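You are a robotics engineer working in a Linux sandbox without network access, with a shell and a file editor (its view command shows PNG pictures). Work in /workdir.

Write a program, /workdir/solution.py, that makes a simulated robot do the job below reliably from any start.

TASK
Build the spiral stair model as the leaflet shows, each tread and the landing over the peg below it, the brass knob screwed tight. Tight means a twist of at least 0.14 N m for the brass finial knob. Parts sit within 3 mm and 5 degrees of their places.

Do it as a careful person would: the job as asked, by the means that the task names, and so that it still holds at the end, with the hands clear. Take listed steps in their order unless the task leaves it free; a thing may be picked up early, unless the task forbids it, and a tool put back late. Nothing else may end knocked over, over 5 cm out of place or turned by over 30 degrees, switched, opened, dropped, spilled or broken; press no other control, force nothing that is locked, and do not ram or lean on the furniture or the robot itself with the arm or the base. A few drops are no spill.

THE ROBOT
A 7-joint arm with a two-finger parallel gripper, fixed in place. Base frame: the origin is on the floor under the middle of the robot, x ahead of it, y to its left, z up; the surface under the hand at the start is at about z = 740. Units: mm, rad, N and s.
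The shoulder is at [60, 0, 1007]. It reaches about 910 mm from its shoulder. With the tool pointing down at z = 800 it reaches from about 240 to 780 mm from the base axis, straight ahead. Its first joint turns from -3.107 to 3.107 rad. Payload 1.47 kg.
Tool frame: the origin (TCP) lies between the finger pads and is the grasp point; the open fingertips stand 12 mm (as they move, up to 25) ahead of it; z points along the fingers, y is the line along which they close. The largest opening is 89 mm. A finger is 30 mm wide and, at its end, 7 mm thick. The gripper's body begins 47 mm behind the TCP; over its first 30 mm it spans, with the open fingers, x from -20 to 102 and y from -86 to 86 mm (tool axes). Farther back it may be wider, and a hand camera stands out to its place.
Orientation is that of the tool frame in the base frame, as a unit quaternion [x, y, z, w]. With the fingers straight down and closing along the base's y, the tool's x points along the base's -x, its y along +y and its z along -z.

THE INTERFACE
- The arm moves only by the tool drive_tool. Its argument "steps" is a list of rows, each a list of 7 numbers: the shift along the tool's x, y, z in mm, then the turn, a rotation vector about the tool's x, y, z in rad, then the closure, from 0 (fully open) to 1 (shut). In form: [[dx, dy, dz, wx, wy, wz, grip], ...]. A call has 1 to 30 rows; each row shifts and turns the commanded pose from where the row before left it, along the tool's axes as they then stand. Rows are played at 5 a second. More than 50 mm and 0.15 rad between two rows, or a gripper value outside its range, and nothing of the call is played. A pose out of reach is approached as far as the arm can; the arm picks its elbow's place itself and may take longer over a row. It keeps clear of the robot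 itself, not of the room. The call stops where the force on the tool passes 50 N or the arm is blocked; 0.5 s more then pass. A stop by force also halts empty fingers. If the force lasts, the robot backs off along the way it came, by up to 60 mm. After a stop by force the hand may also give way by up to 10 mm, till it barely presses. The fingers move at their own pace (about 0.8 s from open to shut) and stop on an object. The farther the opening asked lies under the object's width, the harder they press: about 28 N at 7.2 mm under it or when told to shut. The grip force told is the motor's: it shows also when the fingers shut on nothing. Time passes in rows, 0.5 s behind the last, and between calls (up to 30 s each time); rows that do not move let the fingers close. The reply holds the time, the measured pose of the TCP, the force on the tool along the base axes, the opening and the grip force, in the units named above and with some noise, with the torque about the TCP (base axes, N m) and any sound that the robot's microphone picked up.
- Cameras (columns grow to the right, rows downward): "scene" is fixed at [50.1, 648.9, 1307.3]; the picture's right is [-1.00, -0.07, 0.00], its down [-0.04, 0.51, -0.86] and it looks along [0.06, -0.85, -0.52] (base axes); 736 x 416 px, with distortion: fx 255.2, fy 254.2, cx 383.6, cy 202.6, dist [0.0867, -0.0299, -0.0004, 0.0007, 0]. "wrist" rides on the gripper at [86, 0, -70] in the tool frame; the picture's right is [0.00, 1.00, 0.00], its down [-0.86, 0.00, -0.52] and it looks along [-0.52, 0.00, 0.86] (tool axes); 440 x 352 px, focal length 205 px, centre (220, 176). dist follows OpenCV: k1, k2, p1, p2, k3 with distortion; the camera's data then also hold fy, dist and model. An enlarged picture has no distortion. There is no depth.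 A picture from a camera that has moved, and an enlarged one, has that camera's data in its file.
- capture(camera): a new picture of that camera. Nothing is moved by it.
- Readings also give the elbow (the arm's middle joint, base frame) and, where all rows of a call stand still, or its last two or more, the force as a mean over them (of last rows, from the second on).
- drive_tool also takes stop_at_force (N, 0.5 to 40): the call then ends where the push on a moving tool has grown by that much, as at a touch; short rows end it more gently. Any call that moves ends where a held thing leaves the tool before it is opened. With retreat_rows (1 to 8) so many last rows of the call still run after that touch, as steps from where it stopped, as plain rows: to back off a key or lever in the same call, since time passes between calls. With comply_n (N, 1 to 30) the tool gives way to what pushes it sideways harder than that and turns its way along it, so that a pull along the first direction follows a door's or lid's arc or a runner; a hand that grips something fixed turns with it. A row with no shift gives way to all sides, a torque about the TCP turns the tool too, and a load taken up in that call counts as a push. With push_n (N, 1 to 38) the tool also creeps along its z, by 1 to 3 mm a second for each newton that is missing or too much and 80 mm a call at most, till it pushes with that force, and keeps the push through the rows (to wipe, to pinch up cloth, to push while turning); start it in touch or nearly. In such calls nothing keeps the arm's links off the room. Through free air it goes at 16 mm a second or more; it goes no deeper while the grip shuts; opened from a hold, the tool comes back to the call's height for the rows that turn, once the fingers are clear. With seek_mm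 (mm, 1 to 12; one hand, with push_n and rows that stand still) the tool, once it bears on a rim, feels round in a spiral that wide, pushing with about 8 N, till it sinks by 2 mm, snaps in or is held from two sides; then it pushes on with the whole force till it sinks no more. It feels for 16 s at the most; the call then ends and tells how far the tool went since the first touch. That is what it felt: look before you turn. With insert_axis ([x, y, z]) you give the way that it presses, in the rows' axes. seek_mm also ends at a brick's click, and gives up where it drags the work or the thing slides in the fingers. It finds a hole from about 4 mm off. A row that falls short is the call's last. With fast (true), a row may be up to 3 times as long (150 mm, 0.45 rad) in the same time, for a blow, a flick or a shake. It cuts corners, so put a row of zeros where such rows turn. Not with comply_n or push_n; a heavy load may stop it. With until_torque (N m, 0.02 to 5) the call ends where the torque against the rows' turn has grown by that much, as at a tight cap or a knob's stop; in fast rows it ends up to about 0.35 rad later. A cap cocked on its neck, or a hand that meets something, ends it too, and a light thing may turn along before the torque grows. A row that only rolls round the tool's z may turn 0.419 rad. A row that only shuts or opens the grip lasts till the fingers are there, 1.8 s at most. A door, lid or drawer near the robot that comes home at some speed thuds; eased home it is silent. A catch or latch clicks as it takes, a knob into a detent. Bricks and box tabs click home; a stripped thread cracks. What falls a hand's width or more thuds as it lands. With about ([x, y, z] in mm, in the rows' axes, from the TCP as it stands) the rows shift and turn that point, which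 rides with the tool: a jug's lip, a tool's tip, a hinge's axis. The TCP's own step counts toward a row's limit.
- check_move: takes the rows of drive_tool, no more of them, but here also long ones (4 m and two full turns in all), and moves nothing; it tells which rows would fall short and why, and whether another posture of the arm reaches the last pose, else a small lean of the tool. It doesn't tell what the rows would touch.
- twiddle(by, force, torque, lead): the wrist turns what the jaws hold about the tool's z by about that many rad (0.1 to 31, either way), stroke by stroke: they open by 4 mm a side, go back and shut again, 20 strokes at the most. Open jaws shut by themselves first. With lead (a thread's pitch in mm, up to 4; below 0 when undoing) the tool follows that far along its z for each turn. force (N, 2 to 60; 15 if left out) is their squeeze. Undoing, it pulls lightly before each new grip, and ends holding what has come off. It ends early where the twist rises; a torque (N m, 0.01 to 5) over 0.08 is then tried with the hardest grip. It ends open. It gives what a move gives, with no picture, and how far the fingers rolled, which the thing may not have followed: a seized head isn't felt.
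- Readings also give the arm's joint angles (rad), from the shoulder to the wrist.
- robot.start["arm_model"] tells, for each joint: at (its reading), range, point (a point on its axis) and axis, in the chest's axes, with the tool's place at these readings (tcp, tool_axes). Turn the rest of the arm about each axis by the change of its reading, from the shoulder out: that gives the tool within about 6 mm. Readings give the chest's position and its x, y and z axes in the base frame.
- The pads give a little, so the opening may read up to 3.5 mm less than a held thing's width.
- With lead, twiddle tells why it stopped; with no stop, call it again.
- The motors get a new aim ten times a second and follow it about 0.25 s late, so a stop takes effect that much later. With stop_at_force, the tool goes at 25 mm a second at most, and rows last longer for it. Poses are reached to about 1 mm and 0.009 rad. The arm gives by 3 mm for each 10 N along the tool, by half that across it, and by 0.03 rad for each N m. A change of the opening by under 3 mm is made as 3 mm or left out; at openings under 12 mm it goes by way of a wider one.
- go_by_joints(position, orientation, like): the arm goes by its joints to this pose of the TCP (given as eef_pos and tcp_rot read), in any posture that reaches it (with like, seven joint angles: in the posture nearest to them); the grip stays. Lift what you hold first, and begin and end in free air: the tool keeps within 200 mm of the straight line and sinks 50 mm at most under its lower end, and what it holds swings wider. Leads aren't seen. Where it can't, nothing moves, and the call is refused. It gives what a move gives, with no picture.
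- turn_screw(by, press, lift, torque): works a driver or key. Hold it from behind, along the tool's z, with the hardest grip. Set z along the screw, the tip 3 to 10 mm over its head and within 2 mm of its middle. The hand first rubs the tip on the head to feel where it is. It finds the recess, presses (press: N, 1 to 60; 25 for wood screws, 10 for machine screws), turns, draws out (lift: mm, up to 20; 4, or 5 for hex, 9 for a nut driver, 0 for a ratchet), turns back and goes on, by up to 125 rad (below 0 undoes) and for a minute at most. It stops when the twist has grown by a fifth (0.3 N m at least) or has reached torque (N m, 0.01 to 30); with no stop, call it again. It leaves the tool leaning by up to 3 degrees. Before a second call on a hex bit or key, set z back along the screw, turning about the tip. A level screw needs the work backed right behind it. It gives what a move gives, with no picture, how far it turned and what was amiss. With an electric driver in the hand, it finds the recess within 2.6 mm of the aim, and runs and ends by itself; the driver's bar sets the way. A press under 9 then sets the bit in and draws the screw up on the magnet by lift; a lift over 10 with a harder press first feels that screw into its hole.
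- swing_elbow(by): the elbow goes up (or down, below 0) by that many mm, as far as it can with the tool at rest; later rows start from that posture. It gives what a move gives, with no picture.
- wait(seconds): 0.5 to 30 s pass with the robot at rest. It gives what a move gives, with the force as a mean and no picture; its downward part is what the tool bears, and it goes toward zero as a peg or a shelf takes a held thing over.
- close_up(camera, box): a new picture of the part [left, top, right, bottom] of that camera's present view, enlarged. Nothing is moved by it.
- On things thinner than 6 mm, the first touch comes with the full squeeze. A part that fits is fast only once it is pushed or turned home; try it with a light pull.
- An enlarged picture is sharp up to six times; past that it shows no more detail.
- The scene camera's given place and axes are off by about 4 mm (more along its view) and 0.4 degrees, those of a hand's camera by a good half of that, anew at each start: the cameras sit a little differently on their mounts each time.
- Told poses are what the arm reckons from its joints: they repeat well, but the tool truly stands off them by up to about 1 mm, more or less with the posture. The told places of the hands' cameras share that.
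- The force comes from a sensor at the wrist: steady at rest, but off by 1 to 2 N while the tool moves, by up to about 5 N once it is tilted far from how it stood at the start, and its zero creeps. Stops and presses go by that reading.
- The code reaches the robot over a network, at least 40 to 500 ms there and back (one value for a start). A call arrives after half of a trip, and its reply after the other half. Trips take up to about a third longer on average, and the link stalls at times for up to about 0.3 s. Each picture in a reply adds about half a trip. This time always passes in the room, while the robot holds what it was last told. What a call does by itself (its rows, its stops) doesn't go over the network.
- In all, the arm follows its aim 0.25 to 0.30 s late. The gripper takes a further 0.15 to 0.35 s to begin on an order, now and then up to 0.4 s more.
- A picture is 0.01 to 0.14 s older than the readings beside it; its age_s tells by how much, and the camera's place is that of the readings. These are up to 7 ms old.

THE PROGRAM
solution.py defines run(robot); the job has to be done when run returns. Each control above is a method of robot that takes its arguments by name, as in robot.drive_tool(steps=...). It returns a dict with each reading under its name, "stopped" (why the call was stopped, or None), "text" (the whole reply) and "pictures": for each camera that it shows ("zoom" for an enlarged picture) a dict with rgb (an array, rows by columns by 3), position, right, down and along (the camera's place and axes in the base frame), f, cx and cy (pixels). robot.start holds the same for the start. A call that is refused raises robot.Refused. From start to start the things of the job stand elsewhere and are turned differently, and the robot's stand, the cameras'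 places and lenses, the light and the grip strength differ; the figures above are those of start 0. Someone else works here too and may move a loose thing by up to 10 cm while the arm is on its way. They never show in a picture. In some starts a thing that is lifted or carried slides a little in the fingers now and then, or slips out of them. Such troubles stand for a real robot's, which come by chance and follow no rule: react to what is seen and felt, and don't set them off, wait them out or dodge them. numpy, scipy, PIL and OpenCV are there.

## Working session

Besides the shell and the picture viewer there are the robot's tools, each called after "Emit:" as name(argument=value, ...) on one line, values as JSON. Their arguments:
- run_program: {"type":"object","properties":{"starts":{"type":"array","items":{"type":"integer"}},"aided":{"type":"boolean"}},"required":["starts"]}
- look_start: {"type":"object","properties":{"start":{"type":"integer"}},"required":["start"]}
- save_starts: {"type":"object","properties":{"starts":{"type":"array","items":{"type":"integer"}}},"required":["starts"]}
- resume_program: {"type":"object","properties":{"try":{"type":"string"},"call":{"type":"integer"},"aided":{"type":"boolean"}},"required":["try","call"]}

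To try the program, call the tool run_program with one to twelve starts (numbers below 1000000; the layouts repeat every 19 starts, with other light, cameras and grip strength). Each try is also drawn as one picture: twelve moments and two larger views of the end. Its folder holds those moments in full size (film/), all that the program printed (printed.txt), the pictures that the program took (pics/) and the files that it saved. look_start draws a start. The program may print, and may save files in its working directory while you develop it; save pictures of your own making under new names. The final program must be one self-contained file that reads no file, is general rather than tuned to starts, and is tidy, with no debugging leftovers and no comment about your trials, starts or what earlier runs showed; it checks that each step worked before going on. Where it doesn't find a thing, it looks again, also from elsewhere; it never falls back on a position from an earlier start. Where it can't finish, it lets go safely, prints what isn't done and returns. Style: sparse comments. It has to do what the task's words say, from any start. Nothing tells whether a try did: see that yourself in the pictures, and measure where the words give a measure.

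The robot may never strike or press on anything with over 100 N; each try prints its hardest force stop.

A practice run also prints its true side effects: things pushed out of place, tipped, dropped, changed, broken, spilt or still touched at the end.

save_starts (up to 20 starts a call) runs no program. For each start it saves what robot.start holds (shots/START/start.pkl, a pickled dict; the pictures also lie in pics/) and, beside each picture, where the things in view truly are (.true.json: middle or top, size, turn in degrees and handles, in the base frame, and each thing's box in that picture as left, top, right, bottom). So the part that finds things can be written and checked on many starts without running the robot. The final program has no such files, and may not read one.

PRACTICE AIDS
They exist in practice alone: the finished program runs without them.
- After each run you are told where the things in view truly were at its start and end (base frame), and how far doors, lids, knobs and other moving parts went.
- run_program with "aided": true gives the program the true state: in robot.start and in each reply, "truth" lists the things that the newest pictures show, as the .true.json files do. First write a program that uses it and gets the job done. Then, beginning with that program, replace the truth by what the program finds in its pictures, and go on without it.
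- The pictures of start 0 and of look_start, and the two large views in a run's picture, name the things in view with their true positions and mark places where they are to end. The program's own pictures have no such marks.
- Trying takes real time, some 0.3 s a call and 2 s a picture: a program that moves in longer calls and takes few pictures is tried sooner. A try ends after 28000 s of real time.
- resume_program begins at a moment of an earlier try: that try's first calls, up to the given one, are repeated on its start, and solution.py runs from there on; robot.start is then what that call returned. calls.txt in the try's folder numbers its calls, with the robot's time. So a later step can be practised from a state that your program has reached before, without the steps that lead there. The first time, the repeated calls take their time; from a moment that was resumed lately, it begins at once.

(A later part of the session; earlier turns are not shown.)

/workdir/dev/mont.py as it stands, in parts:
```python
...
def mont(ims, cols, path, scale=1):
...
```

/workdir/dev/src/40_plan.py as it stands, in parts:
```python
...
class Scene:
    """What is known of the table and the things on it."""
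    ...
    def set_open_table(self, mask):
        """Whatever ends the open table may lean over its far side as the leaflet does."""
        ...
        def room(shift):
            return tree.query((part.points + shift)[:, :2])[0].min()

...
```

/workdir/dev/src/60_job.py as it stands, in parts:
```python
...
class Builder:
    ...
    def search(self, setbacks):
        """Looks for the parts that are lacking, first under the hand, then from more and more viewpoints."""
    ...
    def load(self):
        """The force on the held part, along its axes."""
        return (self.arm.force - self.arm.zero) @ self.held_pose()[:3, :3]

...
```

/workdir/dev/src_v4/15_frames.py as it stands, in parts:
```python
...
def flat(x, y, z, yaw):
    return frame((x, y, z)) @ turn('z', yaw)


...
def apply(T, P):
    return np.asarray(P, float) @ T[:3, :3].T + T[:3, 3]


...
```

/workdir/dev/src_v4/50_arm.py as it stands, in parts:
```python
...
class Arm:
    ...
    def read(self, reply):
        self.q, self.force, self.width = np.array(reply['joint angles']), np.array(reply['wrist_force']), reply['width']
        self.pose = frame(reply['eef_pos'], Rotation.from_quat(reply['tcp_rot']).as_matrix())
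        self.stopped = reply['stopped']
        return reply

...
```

View /workdir/pics/m.png

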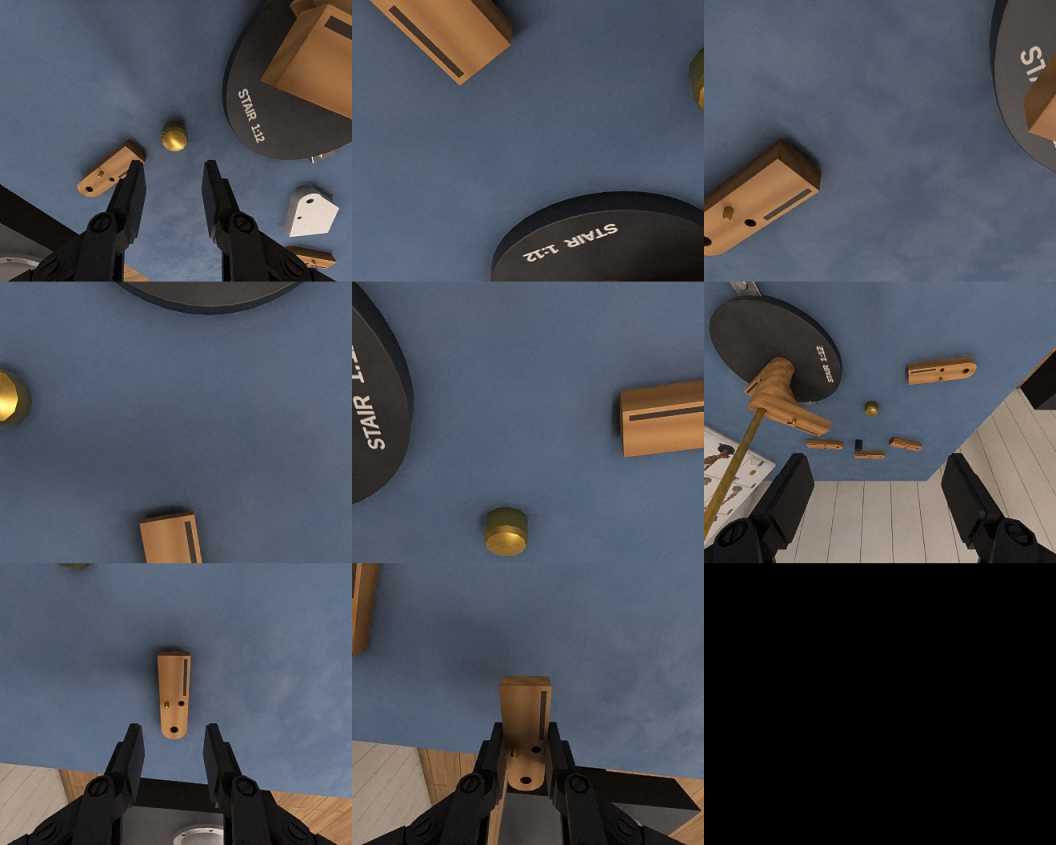

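Emit:
run_program(starts=[106,107,108,109,110,111,112,113,114,115,116,117])

```text
start 106: the program ran to its end; ended at 1215 s after 654 calls; force stops 0; side effects: none; picture: runs/050_start106/film.png
truly, at the start (base frame, mm): stair tread middle [471.0, 61.0, 751.0], turned 10.0 degrees; stair tread middle [525.0, -233.0, 751.0], turned 18.0 degrees; stair tread middle [513.0, 221.0, 751.0], turned 111.0 degrees; stair tread middle [352.0, -33.0, 751.0], turned 46.0 degrees; stair tread middle [775.0, 362.0, 751.0], turned -145.0 degrees; stair tread middle [662.0, -328.0, 751.0], turned -1.0 degrees; stair tread middle [726.0, 56.0, 751.0], turned 68.0 degrees; stair tread middle [528.0, -384.0, 751.0], turned -83.0 degrees; stair tread middle [481.0, 121.0, 751.0], turned -168.0 degrees; stair tread middle [481.0, -83.0, 751.0], turned -14.0 degrees; stair tread middle [382.0, 186.0, 751.0], turned 81.0 degrees; stair tread middle [698.0, -128.0, 751.0], turned 97.0 degrees; stair landing middle [798.0, -117.0, 747.0], turned 57.0 degrees; newel sleeve middle [618.0, 369.0, 754.0], turned -89.0 degrees; brass finial knob middle [592.0, 250.0, 750.0], turned 76.0 degrees
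truly, at the end (base frame, mm): stair tread middle [622.0, 79.0, 780.0], turned 59.0 degrees; stair tread middle [572.0, 50.0, 854.0], turned 180.0 degrees; stair tread middle [595.0, 81.0, 810.0], turned 108.0 degrees; stair tread middle [575.0, 36.0, 869.0], turned -156.0 degrees; stair tread middle [595.0, 19.0, 899.0], turned -107.0 degrees; stair tread middle [609.0, 17.0, 914.0], turned -84.0 degrees; stair tread middle [632.0, 69.0, 765.0], turned 35.0 degrees; stair tread middle [622.0, 22.0, 929.0], turned -60.0 degrees; stair tread middle [583.0, 25.0, 884.0], turned -132.0 degrees; stair tread middle [609.0, 83.0, 795.0], turned 83.0 degrees; stair tread middle [575.0, 63.0, 839.0], turned 156.0 degrees; stair tread middle [583.0, 74.0, 824.0], turned 132.0 degrees; stair landing middle [640.0, 41.0, 941.0], turned -36.0 degrees; newel sleeve middle [605.0, 50.0, 963.0], turned -9.0 degrees; brass finial knob middle [605.0, 50.0, 988.0], turned -178.0 degrees
Setback: the tread slipped out of the fingers.
Setback: the tread slipped out of the fingers.
Setback: the tread slipped out of the fingers.
The stair is built and its knob is tight.

start 107: the program ran to its end; ended at 1131 s after 631 calls; force stops 0; side effects: none; picture: runs/050_start107/film.png
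truly, at the start (base frame, mm): stair tread middle [809.0, 63.0, 751.0], turned -33.0 degrees; stair tread middle [490.0, -140.0, 751.0], turned -7.0 degrees; stair tread middle [395.0, 95.0, 751.0], turned -2.0 degrees; stair tread middle [508.0, 60.0, 751.0], turned 117.0 degrees; stair tread middle [764.0, 174.0, 751.0], turned 9.0 degrees; stair tread middle [824.0, -126.0, 751.0], turned -72.0 degrees; stair tread middle [613.0, 402.0, 751.0], turned -164.0 degrees; stair tread middle [410.0, -53.0, 751.0], turned 135.0 degrees; stair tread middle [657.0, 279.0, 751.0], turned 173.0 degrees; stair tread middle [693.0, -38.0, 751.0], turned 11.0 degrees; stair tread middle [421.0, 374.0, 751.0], turned 29.0 degrees; stair tread middle [659.0, -171.0, 751.0], turned 151.0 degrees; stair landing middle [469.0, -232.0, 747.0], turned 172.0 degrees; newel sleeve middle [663.0, 192.0, 754.0], turned -38.0 degrees; brass finial knob middle [744.0, 232.0, 750.0], turned 7.0 degrees
truly, at the end (base frame, mm): stair tread middle [609.0, 67.0, 914.0], turned -83.0 degrees; stair tread middle [572.0, 99.0, 854.0], turned -180.0 degrees; stair tread middle [596.0, 131.0, 810.0], turned 106.0 degrees; stair tread middle [632.0, 119.0, 765.0], turned 35.0 degrees; stair tread middle [609.0, 132.0, 795.0], turned 82.0 degrees; stair tread middle [622.0, 72.0, 929.0], turned -59.0 degrees; stair tread middle [583.0, 75.0, 884.0], turned -132.0 degrees; stair tread middle [575.0, 113.0, 839.0], turned 155.0 degrees; stair tread middle [583.0, 124.0, 824.0], turned 131.0 degrees; stair tread middle [622.0, 128.0, 780.0], turned 59.0 degrees; stair tread middle [595.0, 68.0, 899.0], turned -107.0 degrees; stair tread middle [575.0, 86.0, 869.0], turned -155.0 degrees; stair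 landing middle [640.0, 91.0, 941.0], turned -37.0 degrees; newel sleeve middle [605.0, 100.0, 963.0], turned -57.0 degrees; brass finial knob middle [605.0, 100.0, 988.0], turned 96.0 degrees
Setback: the fingers did not close on the tread.
The stair is built and its knob is tight.

start 108: the program ran to its end; ended at 1235 s after 651 calls; force stops 0; side effects: none; picture: runs/050_start108/film.png
truly, at the start (base frame, mm): stair tread middle [780.0, 105.0, 751.0], turned -99.0 degrees; stair tread middle [798.0, -243.0, 751.0], turned -134.0 degrees; stair tread middle [717.0, 9.0, 751.0], turned 16.0 degrees; stair tread middle [493.0, -120.0, 751.0], turned 176.0 degrees; stair tread middle [472.0, 7.0, 751.0], turned -76.0 degrees; stair tread middle [876.0, -111.0, 751.0], turned 48.0 degrees; stair tread middle [401.0, 334.0, 751.0], turned 38.0 degrees; stair tread middle [572.0, -222.0, 751.0], turned 155.0 degrees; stair tread middle [562.0, 229.0, 751.0], turned 16.0 degrees; stair tread middle [447.0, -397.0, 751.0], turned 67.0 degrees; stair tread middle [643.0, 398.0, 751.0], turned -141.0 degrees; stair tread middle [577.0, -321.0, 751.0], turned 55.0 degrees; stair landing middle [725.0, -133.0, 747.0], turned -7.0 degrees; newel sleeve middle [646.0, 135.0, 754.0], turned 90.0 degrees; brass finial knob middle [764.0, 251.0, 750.0], turned -66.0 degrees
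truly, at the end (base frame, mm): stair tread middle [575.0, -37.0, 839.0], turned 156.0 degrees; stair tread middle [609.0, -83.0, 914.0], turned -82.0 degrees; stair tread middle [632.0, -31.0, 765.0], turned 35.0 degrees; stair tread middle [622.0, -22.0, 780.0], turned 59.0 degrees; stair tread middle [609.0, -18.0, 795.0], turned 82.0 degrees; stair tread middle [583.0, -26.0, 824.0], turned 132.0 degrees; stair tread middle [595.0, -82.0, 899.0], turned -107.0 degrees; stair tread middle [595.0, -19.0, 810.0], turned 108.0 degrees; stair tread middle [575.0, -64.0, 869.0], turned -156.0 degrees; stair tread middle [583.0, -75.0, 884.0], turned -131.0 degrees; stair tread middle [622.0, -79.0, 929.0], turned -59.0 degrees; stair tread middle [572.0, -51.0, 854.0], turned -179.0 degrees; stair landing middle [640.0, -59.0, 941.0], turned -36.0 degrees; newel sleeve middle [605.0, -50.0, 963.0], turned 126.0 degrees; brass finial knob middle [605.0, -50.0, 988.0], turned 33.0 degrees
Setback: the tread slipped out of the fingers.
Setback: the tread slipped out of the fingers.
The stair is built and its knob is tight.

start 109: the program ran to its end; ended at 1551 s after 858 calls; force stops 0; side effects: none; picture: runs/050_start109/film.png
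truly, at the start (base frame, mm): stair tread middle [468.0, 117.0, 751.0], turned -96.0 degrees; stair tread middle [723.0, 117.0, 751.0], turned 44.0 degrees; stair tread middle [501.0, 232.0, 751.0], turned -6.0 degrees; stair tread middle [353.0, -206.0, 751.0], turned -46.0 degrees; stair tread middle [593.0, 452.0, 751.0], turned 32.0 degrees; stair tread middle [720.0, -116.0, 751.0], turned 84.0 degrees; stair tread middle [677.0, 275.0, 751.0], turned -138.0 degrees; stair tread middle [348.0, -33.0, 751.0], turned -129.0 degrees; stair tread middle [745.0, 511.0, 751.0], turned 102.0 degrees; stair tread middle [497.0, -29.0, 751.0], turned 3.0 degrees; stair tread middle [581.0, 348.0, 751.0], turned -63.0 degrees; stair tread middle [605.0, -92.0, 751.0], turned -57.0 degrees; stair landing middle [758.0, 7.0, 747.0], turned 160.0 degrees; newel sleeve middle [591.0, 609.0, 754.0], turned -25.0 degrees; brass finial knob middle [468.0, 393.0, 750.0], turned -123.0 degrees
truly, at the end (base frame, mm): stair tread middle [632.0, 169.0, 765.0], turned 36.0 degrees; stair tread middle [575.0, 136.0, 869.0], turned -156.0 degrees; stair tread middle [622.0, 178.0, 780.0], turned 58.0 degrees; stair tread middle [623.0, 122.0, 929.0], turned -58.0 degrees; stair tread middle [609.0, 117.0, 914.0], turned -83.0 degrees; stair tread middle [572.0, 149.0, 854.0], turned -179.0 degrees; stair tread middle [575.0, 163.0, 839.0], turned 156.0 degrees; stair tread middle [595.0, 118.0, 899.0], turned -107.0 degrees; stair tread middle [583.0, 125.0, 884.0], turned -131.0 degrees; stair tread middle [596.0, 181.0, 810.0], turned 107.0 degrees; stair tread middle [610.0, 182.0, 795.0], turned 82.0 degrees; stair tread middle [584.0, 174.0, 824.0], turned 131.0 degrees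; stair landing middle [640.0, 141.0, 941.0], turned -35.0 degrees; newel sleeve middle [605.0, 150.0, 963.0], turned 3.0 degrees; brass finial knob middle [605.0, 150.0, 988.0], turned -30.0 degrees
Setback: the tread slipped out of the fingers.
Setback: the tread slipped out of the fingers.
Setback: the landing slipped out of the fingers.
Setback: the sleeve slipped out of the fingers.
The stair is built and its knob is tight.

start 110: the program ran to its end; ended at 1308 s after 648 calls; force stops 0; side effects: none; picture: runs/050_start110/film.png
truly, at the start (base frame, mm): stair tread middle [409.0, 122.0, 751.0], turned 65.0 degrees; stair tread middle [722.0, -37.0, 751.0], turned 64.0 degrees; stair tread middle [698.0, 464.0, 751.0], turned 69.0 degrees; stair tread middle [353.0, 10.0, 751.0], turned -90.0 degrees; stair tread middle [517.0, 269.0, 751.0], turned 176.0 degrees; stair tread middle [502.0, 74.0, 751.0], turned 115.0 degrees; stair tread middle [417.0, 547.0, 751.0], turned 94.0 degrees; stair tread middle [463.0, -83.0, 751.0], turned -63.0 degrees; stair tread middle [715.0, 270.0, 751.0], turned -24.0 degrees; stair tread middle [764.0, 171.0, 751.0], turned -144.0 degrees; stair tread middle [547.0, 382.0, 751.0], turned 134.0 degrees; stair tread middle [675.0, -229.0, 751.0], turned 75.0 degrees; stair landing middle [882.0, -3.0, 747.0], turned 34.0 degrees; newel sleeve middle [655.0, 378.0, 754.0], turned 155.0 degrees; brass finial knob middle [776.0, 474.0, 750.0], turned -93.0 degrees
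truly, at the end (base frame, mm): stair tread middle [596.0, 182.0, 810.0], turned 106.0 degrees; stair tread middle [584.0, 175.0, 824.0], turned 132.0 degrees; stair tread middle [572.0, 149.0, 854.0], turned -180.0 degrees; stair tread middle [595.0, 118.0, 899.0], turned -108.0 degrees; stair tread middle [622.0, 178.0, 780.0], turned 59.0 degrees; stair tread middle [632.0, 169.0, 765.0], turned 35.0 degrees; stair tread middle [622.0, 121.0, 929.0], turned -59.0 degrees; stair tread middle [575.0, 136.0, 869.0], turned -155.0 degrees; stair tread middle [583.0, 125.0, 884.0], turned -131.0 degrees; stair tread middle [609.0, 183.0, 795.0], turned 83.0 degrees; stair tread middle [575.0, 163.0, 839.0], turned 156.0 degrees; stair tread middle [609.0, 117.0, 914.0], turned -84.0 degrees; stair landing middle [640.0, 141.0, 940.0], turned -37.0 degrees; newel sleeve middle [605.0, 150.0, 963.0], turned -117.0 degrees; brass finial knob middle [605.0, 150.0, 988.0], turned 0.0 degrees; leaflet middle [946.0, 291.0, 873.0], turned -96.0 degrees
Setback: the landing slipped out of the fingers.
The stair is built and its knob is tight.

start 111: the program ran to its end; ended at 1264 s after 655 calls; force stops 0; side effects: none; picture: runs/050_start111/film.png
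truly, at the start (base frame, mm): stair tread middle [373.0, 250.0, 751.0], turned -143.0 degrees; stair tread middle [784.0, -87.0, 751.0], turned 94.0 degrees; stair tread middle [639.0, 280.0, 751.0], turned 3.0 degrees; stair tread middle [594.0, -87.0, 751.0], turned 177.0 degrees; stair tread middle [378.0, -44.0, 751.0], turned -87.0 degrees; stair tread middle [472.0, -23.0, 751.0], turned 18.0 degrees; stair tread middle [470.0, 476.0, 751.0], turned 17.0 degrees; stair tread middle [569.0, -291.0, 751.0], turned 55.0 degrees; stair tread middle [767.0, 27.0, 751.0], turned 64.0 degrees; stair tread middle [718.0, 155.0, 751.0], turned -7.0 degrees; stair tread middle [791.0, 305.0, 751.0], turned -178.0 degrees; stair tread middle [686.0, -326.0, 751.0], turned 111.0 degrees; stair landing middle [827.0, -249.0, 747.0], turned -167.0 degrees; newel sleeve middle [621.0, 366.0, 754.0], turned 178.0 degrees; brass finial knob middle [663.0, 218.0, 750.0], turned 159.0 degrees
truly, at the end (base frame, mm): stair tread middle [575.0, 36.0, 869.0], turned -156.0 degrees; stair tread middle [595.0, 81.0, 810.0], turned 108.0 degrees; stair tread middle [575.0, 63.0, 839.0], turned 156.0 degrees; stair tread middle [622.0, 78.0, 780.0], turned 59.0 degrees; stair tread middle [572.0, 49.0, 854.0], turned 180.0 degrees; stair tread middle [632.0, 69.0, 765.0], turned 35.0 degrees; stair tread middle [622.0, 21.0, 929.0], turned -60.0 degrees; stair tread middle [595.0, 18.0, 899.0], turned -107.0 degrees; stair tread middle [583.0, 74.0, 824.0], turned 131.0 degrees; stair tread middle [609.0, 82.0, 795.0], turned 83.0 degrees; stair tread middle [583.0, 25.0, 884.0], turned -131.0 degrees; stair tread middle [609.0, 17.0, 914.0], turned -83.0 degrees; stair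 landing middle [640.0, 41.0, 941.0], turned -36.0 degrees; newel sleeve middle [605.0, 50.0, 963.0], turned -145.0 degrees; brass finial knob middle [605.0, 50.0, 988.0], turned -119.0 degrees
Setback: the tread slipped out of the fingers.
Setback: the fingers met something on their way to the landing.
The stair is built and its knob is tight.

start 112: the program ran to its end; ended at 1408 s after 658 calls; force stops 0; side effects: none; picture: runs/050_start112/film.png
truly, at the start (base frame, mm): stair tread middle [819.0, 51.0, 751.0], turned -6.0 degrees; stair tread middle [689.0, 197.0, 751.0], turned -58.0 degrees; stair tread middle [464.0, 438.0, 751.0], turned -39.0 degrees; stair tread middle [636.0, -50.0, 751.0], turned 60.0 degrees; stair tread middle [773.0, -71.0, 751.0], turned 42.0 degrees; stair tread middle [502.0, 237.0, 751.0], turned -12.0 degrees; stair tread middle [480.0, -26.0, 751.0], turned 87.0 degrees; stair tread middle [492.0, 325.0, 751.0], turned -75.0 degrees; stair tread middle [460.0, -262.0, 751.0], turned 79.0 degrees; stair tread middle [663.0, 393.0, 751.0], turned -8.0 degrees; stair tread middle [656.0, -169.0, 751.0], turned 77.0 degrees; stair landing middle [421.0, 141.0, 747.0], turned 179.0 degrees; newel sleeve middle [718.0, 97.0, 754.0], turned 79.0 degrees; brass finial knob middle [809.0, 136.0, 750.0], turned 96.0 degrees
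truly, at the end (base frame, mm): stair tread middle [572.0, 150.0, 854.0], turned 180.0 degrees; stair tread middle [622.0, 179.0, 780.0], turned 59.0 degrees; stair tread middle [575.0, 136.0, 869.0], turned -156.0 degrees; stair tread middle [609.0, 183.0, 795.0], turned 82.0 degrees; stair tread middle [622.0, 121.0, 929.0], turned -60.0 degrees; stair tread middle [609.0, 117.0, 914.0], turned -83.0 degrees; stair tread middle [632.0, 170.0, 765.0], turned 35.0 degrees; stair tread middle [583.0, 174.0, 824.0], turned 133.0 degrees; stair tread middle [595.0, 181.0, 810.0], turned 107.0 degrees; stair tread middle [595.0, 118.0, 899.0], turned -107.0 degrees; stair tread middle [575.0, 163.0, 839.0], turned 156.0 degrees; stair tread middle [583.0, 125.0, 884.0], turned -131.0 degrees; stair landing middle [639.0, 141.0, 941.0], turned -37.0 degrees; newel sleeve middle [605.0, 150.0, 963.0], turned 127.0 degrees; brass finial knob middle [605.0, 150.0, 988.0], turned -173.0 degrees
The stair is built and its knob is tight.

start 113: the program ran to its end; ended at 1298 s after 645 calls; force stops 0; side effects: none; picture: runs/050_start113/film.png
truly, at the start (base frame, mm): stair tread middle [671.0, 255.0, 751.0], turned -105.0 degrees; stair tread middle [486.0, 5.0, 751.0], turned 105.0 degrees; stair tread middle [345.0, 197.0, 751.0], turned -85.0 degrees; stair tread middle [606.0, -218.0, 751.0], turned 97.0 degrees; stair tread middle [568.0, 256.0, 751.0], turned 87.0 degrees; stair tread middle [754.0, 124.0, 751.0], turned -122.0 degrees; stair tread middle [474.0, 457.0, 751.0], turned 148.0 degrees; stair tread middle [654.0, -390.0, 751.0], turned -126.0 degrees; stair tread middle [838.0, 164.0, 751.0], turned -114.0 degrees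; stair tread middle [510.0, -156.0, 751.0], turned -73.0 degrees; stair tread middle [799.0, 440.0, 751.0], turned -98.0 degrees; stair tread middle [789.0, -22.0, 751.0], turned -178.0 degrees; stair landing middle [848.0, -195.0, 747.0], turned -131.0 degrees; newel sleeve middle [441.0, 100.0, 754.0], turned 95.0 degrees; brass finial knob middle [650.0, 407.0, 750.0], turned -79.0 degrees
truly, at the end (base frame, mm): stair tread middle [583.0, 75.0, 824.0], turned 131.0 degrees; stair tread middle [632.0, 69.0, 765.0], turned 35.0 degrees; stair tread middle [583.0, 25.0, 884.0], turned -131.0 degrees; stair tread middle [572.0, 50.0, 854.0], turned 179.0 degrees; stair tread middle [595.0, 81.0, 810.0], turned 107.0 degrees; stair tread middle [622.0, 79.0, 780.0], turned 59.0 degrees; stair tread middle [595.0, 18.0, 899.0], turned -107.0 degrees; stair tread middle [609.0, 17.0, 914.0], turned -83.0 degrees; stair tread middle [575.0, 36.0, 869.0], turned -156.0 degrees; stair tread middle [575.0, 63.0, 839.0], turned 155.0 degrees; stair tread middle [622.0, 22.0, 929.0], turned -59.0 degrees; stair tread middle [609.0, 83.0, 795.0], turned 83.0 degrees; stair landing middle [640.0, 41.0, 941.0], turned -36.0 degrees; newel sleeve middle [605.0, 50.0, 963.0], turned 131.0 degrees; brass finial knob middle [605.0, 50.0, 988.0], turned 33.0 degrees
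Setback: the fingers did not close on the tread.
Setback: the tread is no longer where it was.
Setback: the knob slipped out of the fingers.
The stair is built and its knob is tight.

start 114: the program ran to its end; ended at 1327 s after 665 calls; force stops 0; side effects: none; picture: runs/050_start114/film.png
truly, at the start (base frame, mm): stair tread middle [539.0, 191.0, 751.0], turned 22.0 degrees; stair tread middle [518.0, -79.0, 751.0], turned 118.0 degrees; stair tread middle [711.0, 226.0, 751.0], turned -124.0 degrees; stair tread middle [454.0, -202.0, 751.0], turned 92.0 degrees; stair tread middle [449.0, 443.0, 751.0], turned -29.0 degrees; stair tread middle [471.0, 39.0, 751.0], turned 125.0 degrees; stair tread middle [470.0, 317.0, 751.0], turned 56.0 degrees; stair tread middle [738.0, -82.0, 751.0], turned 2.0 degrees; stair tread middle [580.0, 413.0, 751.0], turned -14.0 degrees; stair tread middle [715.0, -315.0, 751.0], turned -70.0 degrees; stair tread middle [580.0, 318.0, 751.0], turned 151.0 degrees; stair tread middle [627.0, -180.0, 751.0], turned 31.0 degrees; stair landing middle [547.0, -407.0, 747.0], turned 24.0 degrees; newel sleeve middle [740.0, 63.0, 754.0], turned -36.0 degrees; brass finial knob middle [687.0, 88.0, 750.0], turned 20.0 degrees
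truly, at the end (base frame, mm): stair tread middle [609.0, 82.0, 795.0], turned 83.0 degrees; stair tread middle [622.0, 78.0, 780.0], turned 59.0 degrees; stair tread middle [595.0, 81.0, 810.0], turned 107.0 degrees; stair tread middle [572.0, 49.0, 854.0], turned -180.0 degrees; stair tread middle [609.0, 17.0, 914.0], turned -84.0 degrees; stair tread middle [632.0, 69.0, 765.0], turned 35.0 degrees; stair tread middle [575.0, 36.0, 869.0], turned -155.0 degrees; stair tread middle [583.0, 25.0, 884.0], turned -131.0 degrees; stair tread middle [595.0, 18.0, 899.0], turned -108.0 degrees; stair tread middle [622.0, 21.0, 929.0], turned -60.0 degrees; stair tread middle [575.0, 63.0, 839.0], turned 156.0 degrees; stair tread middle [583.0, 74.0, 824.0], turned 131.0 degrees; stair landing middle [640.0, 40.0, 941.0], turned -37.0 degrees; newel sleeve middle [605.0, 50.0, 963.0], turned 124.0 degrees; brass finial knob middle [605.0, 50.0, 988.0], turned -173.0 degrees
Setback: the knob slipped out of the fingers.
Setback: the tread slipped out of the fingers.
The stair is built and its knob is tight.

start 115: the program ran to its end; ended at 1130 s after 594 calls; force stops 0; side effects: none; picture: runs/050_start115/film.png
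truly, at the start (base frame, mm): stair tread middle [742.0, 203.0, 751.0], turned -61.0 degrees; stair tread middle [702.0, -127.0, 751.0], turned 177.0 degrees; stair tread middle [501.0, -51.0, 751.0], turned -98.0 degrees; stair tread middle [500.0, -422.0, 751.0], turned -1.0 degrees; stair tread middle [693.0, 94.0, 751.0], turned 16.0 degrees; stair tread middle [463.0, -272.0, 751.0], turned 105.0 degrees; stair tread middle [516.0, 303.0, 751.0], turned 141.0 degrees; stair tread middle [613.0, -321.0, 751.0], turned 52.0 degrees; stair tread middle [439.0, 183.0, 751.0], turned 154.0 degrees; stair tread middle [546.0, -168.0, 751.0], turned 90.0 degrees; stair tread middle [407.0, 4.0, 751.0], turned -110.0 degrees; stair tread middle [733.0, -45.0, 751.0], turned 91.0 degrees; stair landing middle [745.0, -270.0, 747.0], turned 169.0 degrees; newel sleeve middle [821.0, 30.0, 754.0], turned 119.0 degrees; brass finial knob middle [597.0, 152.0, 750.0], turned 145.0 degrees
truly, at the end (base frame, mm): stair tread middle [594.0, -81.0, 899.0], turned -109.0 degrees; stair tread middle [575.0, -36.0, 839.0], turned 155.0 degrees; stair tread middle [632.0, -31.0, 765.0], turned 35.0 degrees; stair tread middle [621.0, -79.0, 929.0], turned -60.0 degrees; stair tread middle [609.0, -17.0, 795.0], turned 83.0 degrees; stair tread middle [572.0, -49.0, 854.0], turned 178.0 degrees; stair tread middle [607.0, -83.0, 914.0], turned -85.0 degrees; stair tread middle [574.0, -62.0, 869.0], turned -158.0 degrees; stair tread middle [582.0, -74.0, 884.0], turned -134.0 degrees; stair tread middle [595.0, -19.0, 809.0], turned 107.0 degrees; stair tread middle [584.0, -25.0, 824.0], turned 130.0 degrees; stair tread middle [622.0, -22.0, 780.0], turned 59.0 degrees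; stair landing middle [639.0, -60.0, 941.0], turned -37.0 degrees; newel sleeve middle [862.0, 19.0, 749.0], turned 50.0 degrees; brass finial knob middle [597.0, 152.0, 750.0], turned 145.0 degrees
Setback: the sleeve slipped out of the fingers.
Setback: the tread slipped out of the fingers.
Setback: no sleeve can be reached.
Setback: no sleeve can be reached.
Setback: no sleeve can be reached.
Setback: no sleeve can be reached.
Setback: no sleeve can be reached.
Setback: no sleeve can be reached.
Setback: no sleeve can be reached.
Setback: no sleeve can be reached.
Setback: no sleeve can be reached.
Setback: no sleeve can be reached.
Setback: no sleeve can be reached.
Setback: no sleeve can be reached.
Not done, still to be fitted: sleeve, knob.

start 116: the program ran to its end; ended at 1044 s after 578 calls; force stops 0; side effects: none; picture: runs/050_start116/film.png
truly, at the start (base frame, mm): stair tread middle [408.0, 82.0, 751.0], turned -11.0 degrees; stair tread middle [384.0, -38.0, 751.0], turned -89.0 degrees; stair tread middle [363.0, 402.0, 751.0], turned -147.0 degrees; stair tread middle [521.0, -184.0, 751.0], turned 47.0 degrees; stair tread middle [537.0, 325.0, 751.0], turned -75.0 degrees; stair tread middle [555.0, -48.0, 751.0], turned 119.0 degrees; stair tread middle [722.0, 126.0, 751.0], turned -42.0 degrees; stair tread middle [616.0, -286.0, 751.0], turned -137.0 degrees; stair tread middle [688.0, 305.0, 751.0], turned -167.0 degrees; stair tread middle [467.0, 174.0, 751.0], turned 26.0 degrees; stair tread middle [584.0, 485.0, 751.0], turned -59.0 degrees; stair tread middle [741.0, -191.0, 751.0], turned 136.0 degrees; stair landing middle [742.0, -14.0, 747.0], turned 64.0 degrees; newel sleeve middle [789.0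, 198.0, 754.0], turned -88.0 degrees; brass finial knob middle [348.0, 307.0, 750.0], turned 3.0 degrees
truly, at the end (base frame, mm): stair tread middle [575.0, 163.0, 839.0], turned 155.0 degrees; stair tread middle [572.0, 150.0, 854.0], turned 179.0 degrees; stair tread middle [595.0, 118.0, 899.0], turned -107.0 degrees; stair tread middle [583.0, 125.0, 884.0], turned -132.0 degrees; stair tread middle [596.0, 181.0, 809.0], turned 106.0 degrees; stair tread middle [583.0, 174.0, 824.0], turned 131.0 degrees; stair tread middle [632.0, 169.0, 765.0], turned 35.0 degrees; stair tread middle [622.0, 121.0, 929.0], turned -60.0 degrees; stair tread middle [609.0, 182.0, 795.0], turned 82.0 degrees; stair tread middle [622.0, 178.0, 780.0], turned 59.0 degrees; stair tread middle [575.0, 136.0, 869.0], turned -156.0 degrees; stair tread middle [609.0, 117.0, 914.0], turned -83.0 degrees; stair landing middle [640.0, 140.0, 941.0], turned -37.0 degrees; newel sleeve middle [605.0, 150.0, 963.0], turned -10.0 degrees; brass finial knob middle [605.0, 150.0, 988.0], turned 87.0 degrees
The stair is built and its knob is tight.

start 117: the program ran to its end; ended at 1371 s after 699 calls; force stops 0; side effects: none; picture: runs/050_start117/film.png
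truly, at the start (base frame, mm): stair tread middle [413.0, 273.0, 751.0], turned 8.0 degrees; stair tread middle [384.0, 63.0, 751.0], turned 73.0 degrees; stair tread middle [431.0, 389.0, 751.0], turned -107.0 degrees; stair tread middle [570.0, -62.0, 751.0], turned -120.0 degrees; stair tread middle [683.0, 336.0, 751.0], turned -134.0 degrees; stair tread middle [520.0, 194.0, 751.0], turned -115.0 degrees; stair tread middle [565.0, 568.0, 751.0], turned 47.0 degrees; stair tread middle [787.0, 55.0, 751.0], turned -112.0 degrees; stair tread middle [580.0, 441.0, 751.0], turned 116.0 degrees; stair tread middle [536.0, 81.0, 751.0], turned -62.0 degrees; stair tread middle [695.0, 225.0, 751.0], turned -67.0 degrees; stair tread middle [730.0, -265.0, 751.0], turned 174.0 degrees; stair landing middle [763.0, -64.0, 747.0], turned -118.0 degrees; newel sleeve middle [683.0, 453.0, 754.0], turned 55.0 degrees; brass finial knob middle [686.0, 98.0, 750.0], turned 80.0 degrees
truly, at the end (base frame, mm): stair tread middle [572.0, 150.0, 854.0], turned 180.0 degrees; stair tread middle [574.0, 136.0, 869.0], turned -156.0 degrees; stair tread middle [595.0, 119.0, 899.0], turned -108.0 degrees; stair tread middle [575.0, 163.0, 839.0], turned 156.0 degrees; stair tread middle [595.0, 181.0, 809.0], turned 109.0 degrees; stair tread middle [631.0, 169.0, 765.0], turned 36.0 degrees; stair tread middle [609.0, 117.0, 914.0], turned -83.0 degrees; stair tread middle [583.0, 174.0, 824.0], turned 132.0 degrees; stair tread middle [583.0, 125.0, 884.0], turned -132.0 degrees; stair tread middle [621.0, 179.0, 780.0], turned 60.0 degrees; stair tread middle [608.0, 183.0, 795.0], turned 84.0 degrees; stair tread middle [622.0, 121.0, 929.0], turned -60.0 degrees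; stair landing middle [639.0, 141.0, 941.0], turned -36.0 degrees; newel sleeve middle [605.0, 150.0, 963.0], turned 139.0 degrees; brass finial knob middle [605.0, 150.0, 988.0], turned 177.0 degrees
Setback: the tread slipped out of the fingers.
Setback: the tread slipped out of the fingers.
Setback: the tread is no longer where it was.
The stair is built and its knob is tight.
```

View /workdir/runs/050_start115/film.png

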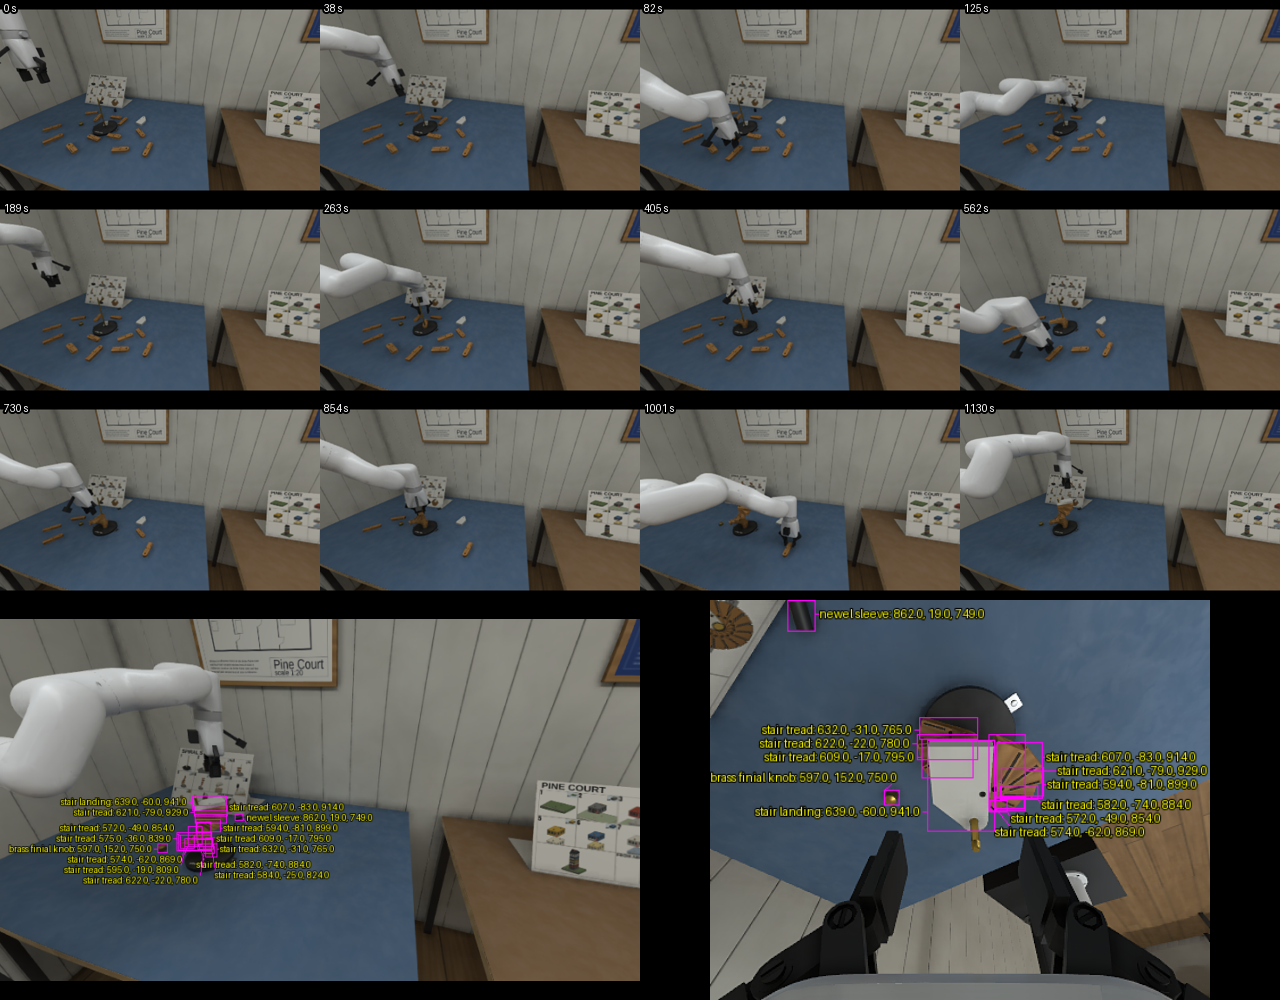

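```bash
cd /workdir; cat > dev/pat.sh <<'E'
awk '$1+0>0{printf "%s", ($4=="drive_tool"?"d":$4=="go_by_joints"?"g":$4=="capture"?" ["$1"]C":$4=="close_up"?"Z":$4=="wait"?"w":"T")}' runs/$1/calls.txt; echo
E
bash dev/pat.sh 050_start115 | cut -c1-400; ls runs/050_start115/pics/0*.png | xargs -n1 basename | tr '\n' ' '; ls -d runs/*_start1 runs/*_start20
```

```text
g [2]Cg [4]Cg [6]Cg [8]CggZZggZZgZZgZZgZZgZZgZZdgg [35]Cdddg [40]Cdddddgg [48]Cdddg [53]Cdddddg [60]Cdddg [65]CgdZgZgZgZdg [77]Cdddg [82]Cdddddggg [91]CdddZggZdwdddddddddddddwdwdwddddddZdg [128]CdddZggZdwddddddddddddddwdwdwddddddZdg [166]CdddZggZdwdddddddddddddwdwdwddddddZdgggg [206]CdddZggZdwddddddddddddwdwdwddddddZdgg [243]CdddZggZdwdddddddddddddZddZdddwdwdwddddddZdgg [288]CdddZggZdwdddddddddddd
000_scene.png 000_wrist.png 002_wrist.png 005_wrist.png 007_wrist.png 009_wrist.png 013_zoom.png 014_zoom.png 018_zoom.png 019_zoom.png 022_zoom.png 023_zoom.png 025_zoom.png 026_zoom.png 029_zoom.png 030_zoom.png 032_zoom.png 033_zoom.png 036_zoom.png 037_zoom.png 043_wrist.png 050_wrist.png 061_wrist.png 068_wrist.png 077_wrist.png 083_wrist.png 087_zoom.png 089_zoom.png 092_zoom.png 094_zoom.png 098_wrist.png runs/002_start1
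runs/012_start1
runs/029_start20
runs/031_start1
runs/032_start1
```

```bash
cd /workdir; python - <<'E'
import sys,glob; sys.path.insert(0,'dev')
from mont import *
fs=[f'runs/050_start115/pics/{n}.png' for n in ('077_wrist','083_wrist','087_zoom','089_zoom','092_zoom','094_zoom')]
mont([cv2.imread(f)[:,:,::-1] for f in fs],3,'pics/m.png',0.8)
E
cat runs/050_start115/pics/087_zoom.json | tr -d ' \n' | cut -c1-500
```

```text
{"position":[719.6,99.4,946.3],"right":[0.4961,0.8682,-0.0014],"down":[0.4752,-0.2703,0.8373],"along":[0.7266,-0.4161,-0.5467],"f":703.3,"cx":212.6,"cy":371.6,"age_s":0.093}
```

View /workdir/pics/m.png

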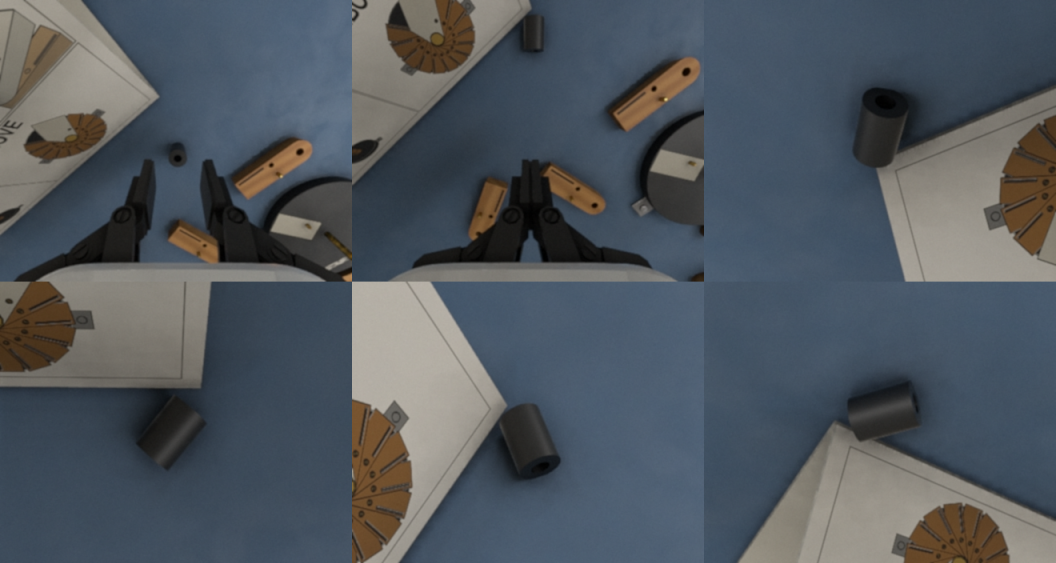

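```bash
cd /workdir; cat > /tmp/t2.py <<'E'
exec(open('/workdir/dev/lib.py').read())
for i in range(19):
    for c in ('scene','wrist'):
        L=[t for t in json.load(open(f'/workdir/shots/{i}/pics/000_{c}.true.json'))['things'] if 'leaflet' in t['name']]
        if L: print(i,{k:v for k,v in L[0].items() if k not in('box','name')}); break
E
python /tmp/t2.py | cut -c1-200; ls -d runs/*/out.pkl | wc -l
```

```text
93
```

```bash
cd /workdir; cat > /tmp/t2.py <<'E'
exec(open('/workdir/dev/lib.py').read())
import re
L={}
for f in sorted(glob.glob('runs/*/out.pkl'))[-60:]:
    i=int(re.search(r'start(\d+)',f)[1])%19
    if i in L: continue
    d=pickle.load(open(f,'rb'))
    for b,t in d.get('truth',[]):
        x=[x for x in t if 'leaflet' in x['name']]
        if x and d['margin'].shape==(415,870): L[i]=(f,x[0]); break
for i in sorted(L): print(i,L[i][0],{k:v for k,v in L[i][1].items() if k not in('box','name')})
pickle.dump(L,open('dev/leaflets.pkl','wb'))
E
python /tmp/t2.py | cut -c1-200
```

```text
0 runs/034_start0/out.pkl {'centre': [968.0, 306.0, 873.0], 'size': [420.0, 193.0, 265.0], 'yaw': -82.0, 'tilt': 0, 'foot_top_z': [740.0, 1005.0]}
2 runs/034_start2/out.pkl {'centre': [955.0, 353.0, 873.0], 'size': [420.0, 193.0, 265.0], 'yaw': -88.0, 'tilt': 0, 'foot_top_z': [740.0, 1005.0]}
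3 runs/034_start3/out.pkl {'centre': [924.0, 415.0, 873.0], 'size': [420.0, 193.0, 265.0], 'yaw': -86.0, 'tilt': 0, 'foot_top_z': [740.0, 1005.0]}
4 runs/034_start4/out.pkl {'centre': [956.0, 483.0, 873.0], 'size': [420.0, 193.0, 265.0], 'yaw': -102.0, 'tilt': 0, 'foot_top_z': [740.0, 1005.0]}
5 runs/035_start5/out.pkl {'centre': [966.0, 338.0, 873.0], 'size': [420.0, 193.0, 265.0], 'yaw': -85.0, 'tilt': 0, 'foot_top_z': [740.0, 1005.0]}
6 runs/040_start44/out.pkl {'centre': [952.0, 248.0, 873.0], 'size': [420.0, 193.0, 265.0], 'yaw': -75.0, 'tilt': 0, 'foot_top_z': [740.0, 1005.0]}
7 runs/040_start45/out.pkl {'centre': [991.0, 232.0, 873.0], 'size': [420.0, 193.0, 265.0], 'yaw': -99.0, 'tilt': 0, 'foot_top_z': [740.0, 1005.0]}
8 runs/040_start46/out.pkl {'centre': [977.0, 217.0, 873.0], 'size': [420.0, 193.0, 265.0], 'yaw': -89.0, 'tilt': 0, 'foot_top_z': [740.0, 1005.0]}
9 runs/040_start47/out.pkl {'centre': [952.0, 361.0, 873.0], 'size': [420.0, 193.0, 265.0], 'yaw': -87.0, 'tilt': 0, 'foot_top_z': [740.0, 1005.0]}
10 runs/040_start48/out.pkl {'centre': [970.0, 265.0, 873.0], 'size': [420.0, 193.0, 265.0], 'yaw': -83.0, 'tilt': 0, 'foot_top_z': [740.0, 1005.0]}
11 runs/040_start49/out.pkl {'centre': [946.0, 310.0, 873.0], 'size': [420.0, 193.0, 265.0], 'yaw': -92.0, 'tilt': 0, 'foot_top_z': [740.0, 1005.0]}
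12 runs/043_start12/out.pkl {'centre': [971.0, 323.0, 873.0], 'size': [420.0, 193.0, 265.0], 'yaw': -90.0, 'tilt': 0, 'foot_top_z': [740.0, 1005.0]}
13 runs/044_start13/out.pkl {'centre': [952.0, 253.0, 873.0], 'size': [420.0, 193.0, 265.0], 'yaw': -80.0, 'tilt': 0, 'foot_top_z': [740.0, 1005.0]}
14 runs/044_start14/out.pkl {'centre': [932.0, 438.0, 873.0], 'size': [420.0, 193.0, 265.0], 'yaw': -76.0, 'tilt': 0, 'foot_top_z': [740.0, 1005.0]}
15 runs/047_start53/out.pkl {'centre': [946.0, 291.0, 873.0], 'size': [420.0, 193.0, 265.0], 'yaw': -96.0, 'tilt': 0, 'foot_top_z': [740.0, 1005.0]}
16 runs/047_start54/out.pkl {'centre': [990.0, 218.0, 873.0], 'size': [420.0, 193.0, 265.0], 'yaw': -97.0, 'tilt': 0, 'foot_top_z': [740.0, 1005.0]}
17 runs/047_start55/out.pkl {'centre': [986.0, 372.0, 873.0], 'size': [420.0, 193.0, 265.0], 'yaw': -88.0, 'tilt': 0, 'foot_top_z': [740.0, 1005.0]}
18 runs/047_start56/out.pkl {'centre': [1002.0, 266.0, 873.0], 'size': [420.0, 193.0, 265.0], 'yaw': -90.0, 'tilt': 0, 'foot_top_z': [740.0, 1005.0]}
```

```bash
cd /workdir; cat > /tmp/t3.py <<'E'
exec(open('/workdir/dev/lib.py').read())
from mont import mont
L=pickle.load(open('dev/leaflets.pkl','rb')); ims=[]
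for i in (0,4,6,7,14,18):
    f,t=L[i]; d=pickle.load(open(f,'rb')); S=Scene(np.zeros(3)); m=d['margin']>0; S.set_open_table(m)
    im=np.dstack([m*120]*3).astype(np.uint8); im=cv2.resize(im,None,fx=2,fy=2,interpolation=0)
    px=lambda p:(int(round(p[1]+820)),int(round(p[0]-170)))
    for p in S.room[(S.room[:,2]<741)]: cv2.circle(im,px(p),12,(255,0,0),1)
    T=flat(*t['centre'],np.radians(t['yaw'])); c=apply(T,[(210,96.5,0),(210,-96.5,0),(-210,-96.5,0),(-210,96.5,0)])
    cv2.polylines(im,[np.array([px(p) for p in c])],True,(0,255,0),1)
    ims.append(im[590:,720:1620])
mont(ims,1,'pics/m.png',0.9)
E
python /tmp/t3.py
```

```text
(no output)
```

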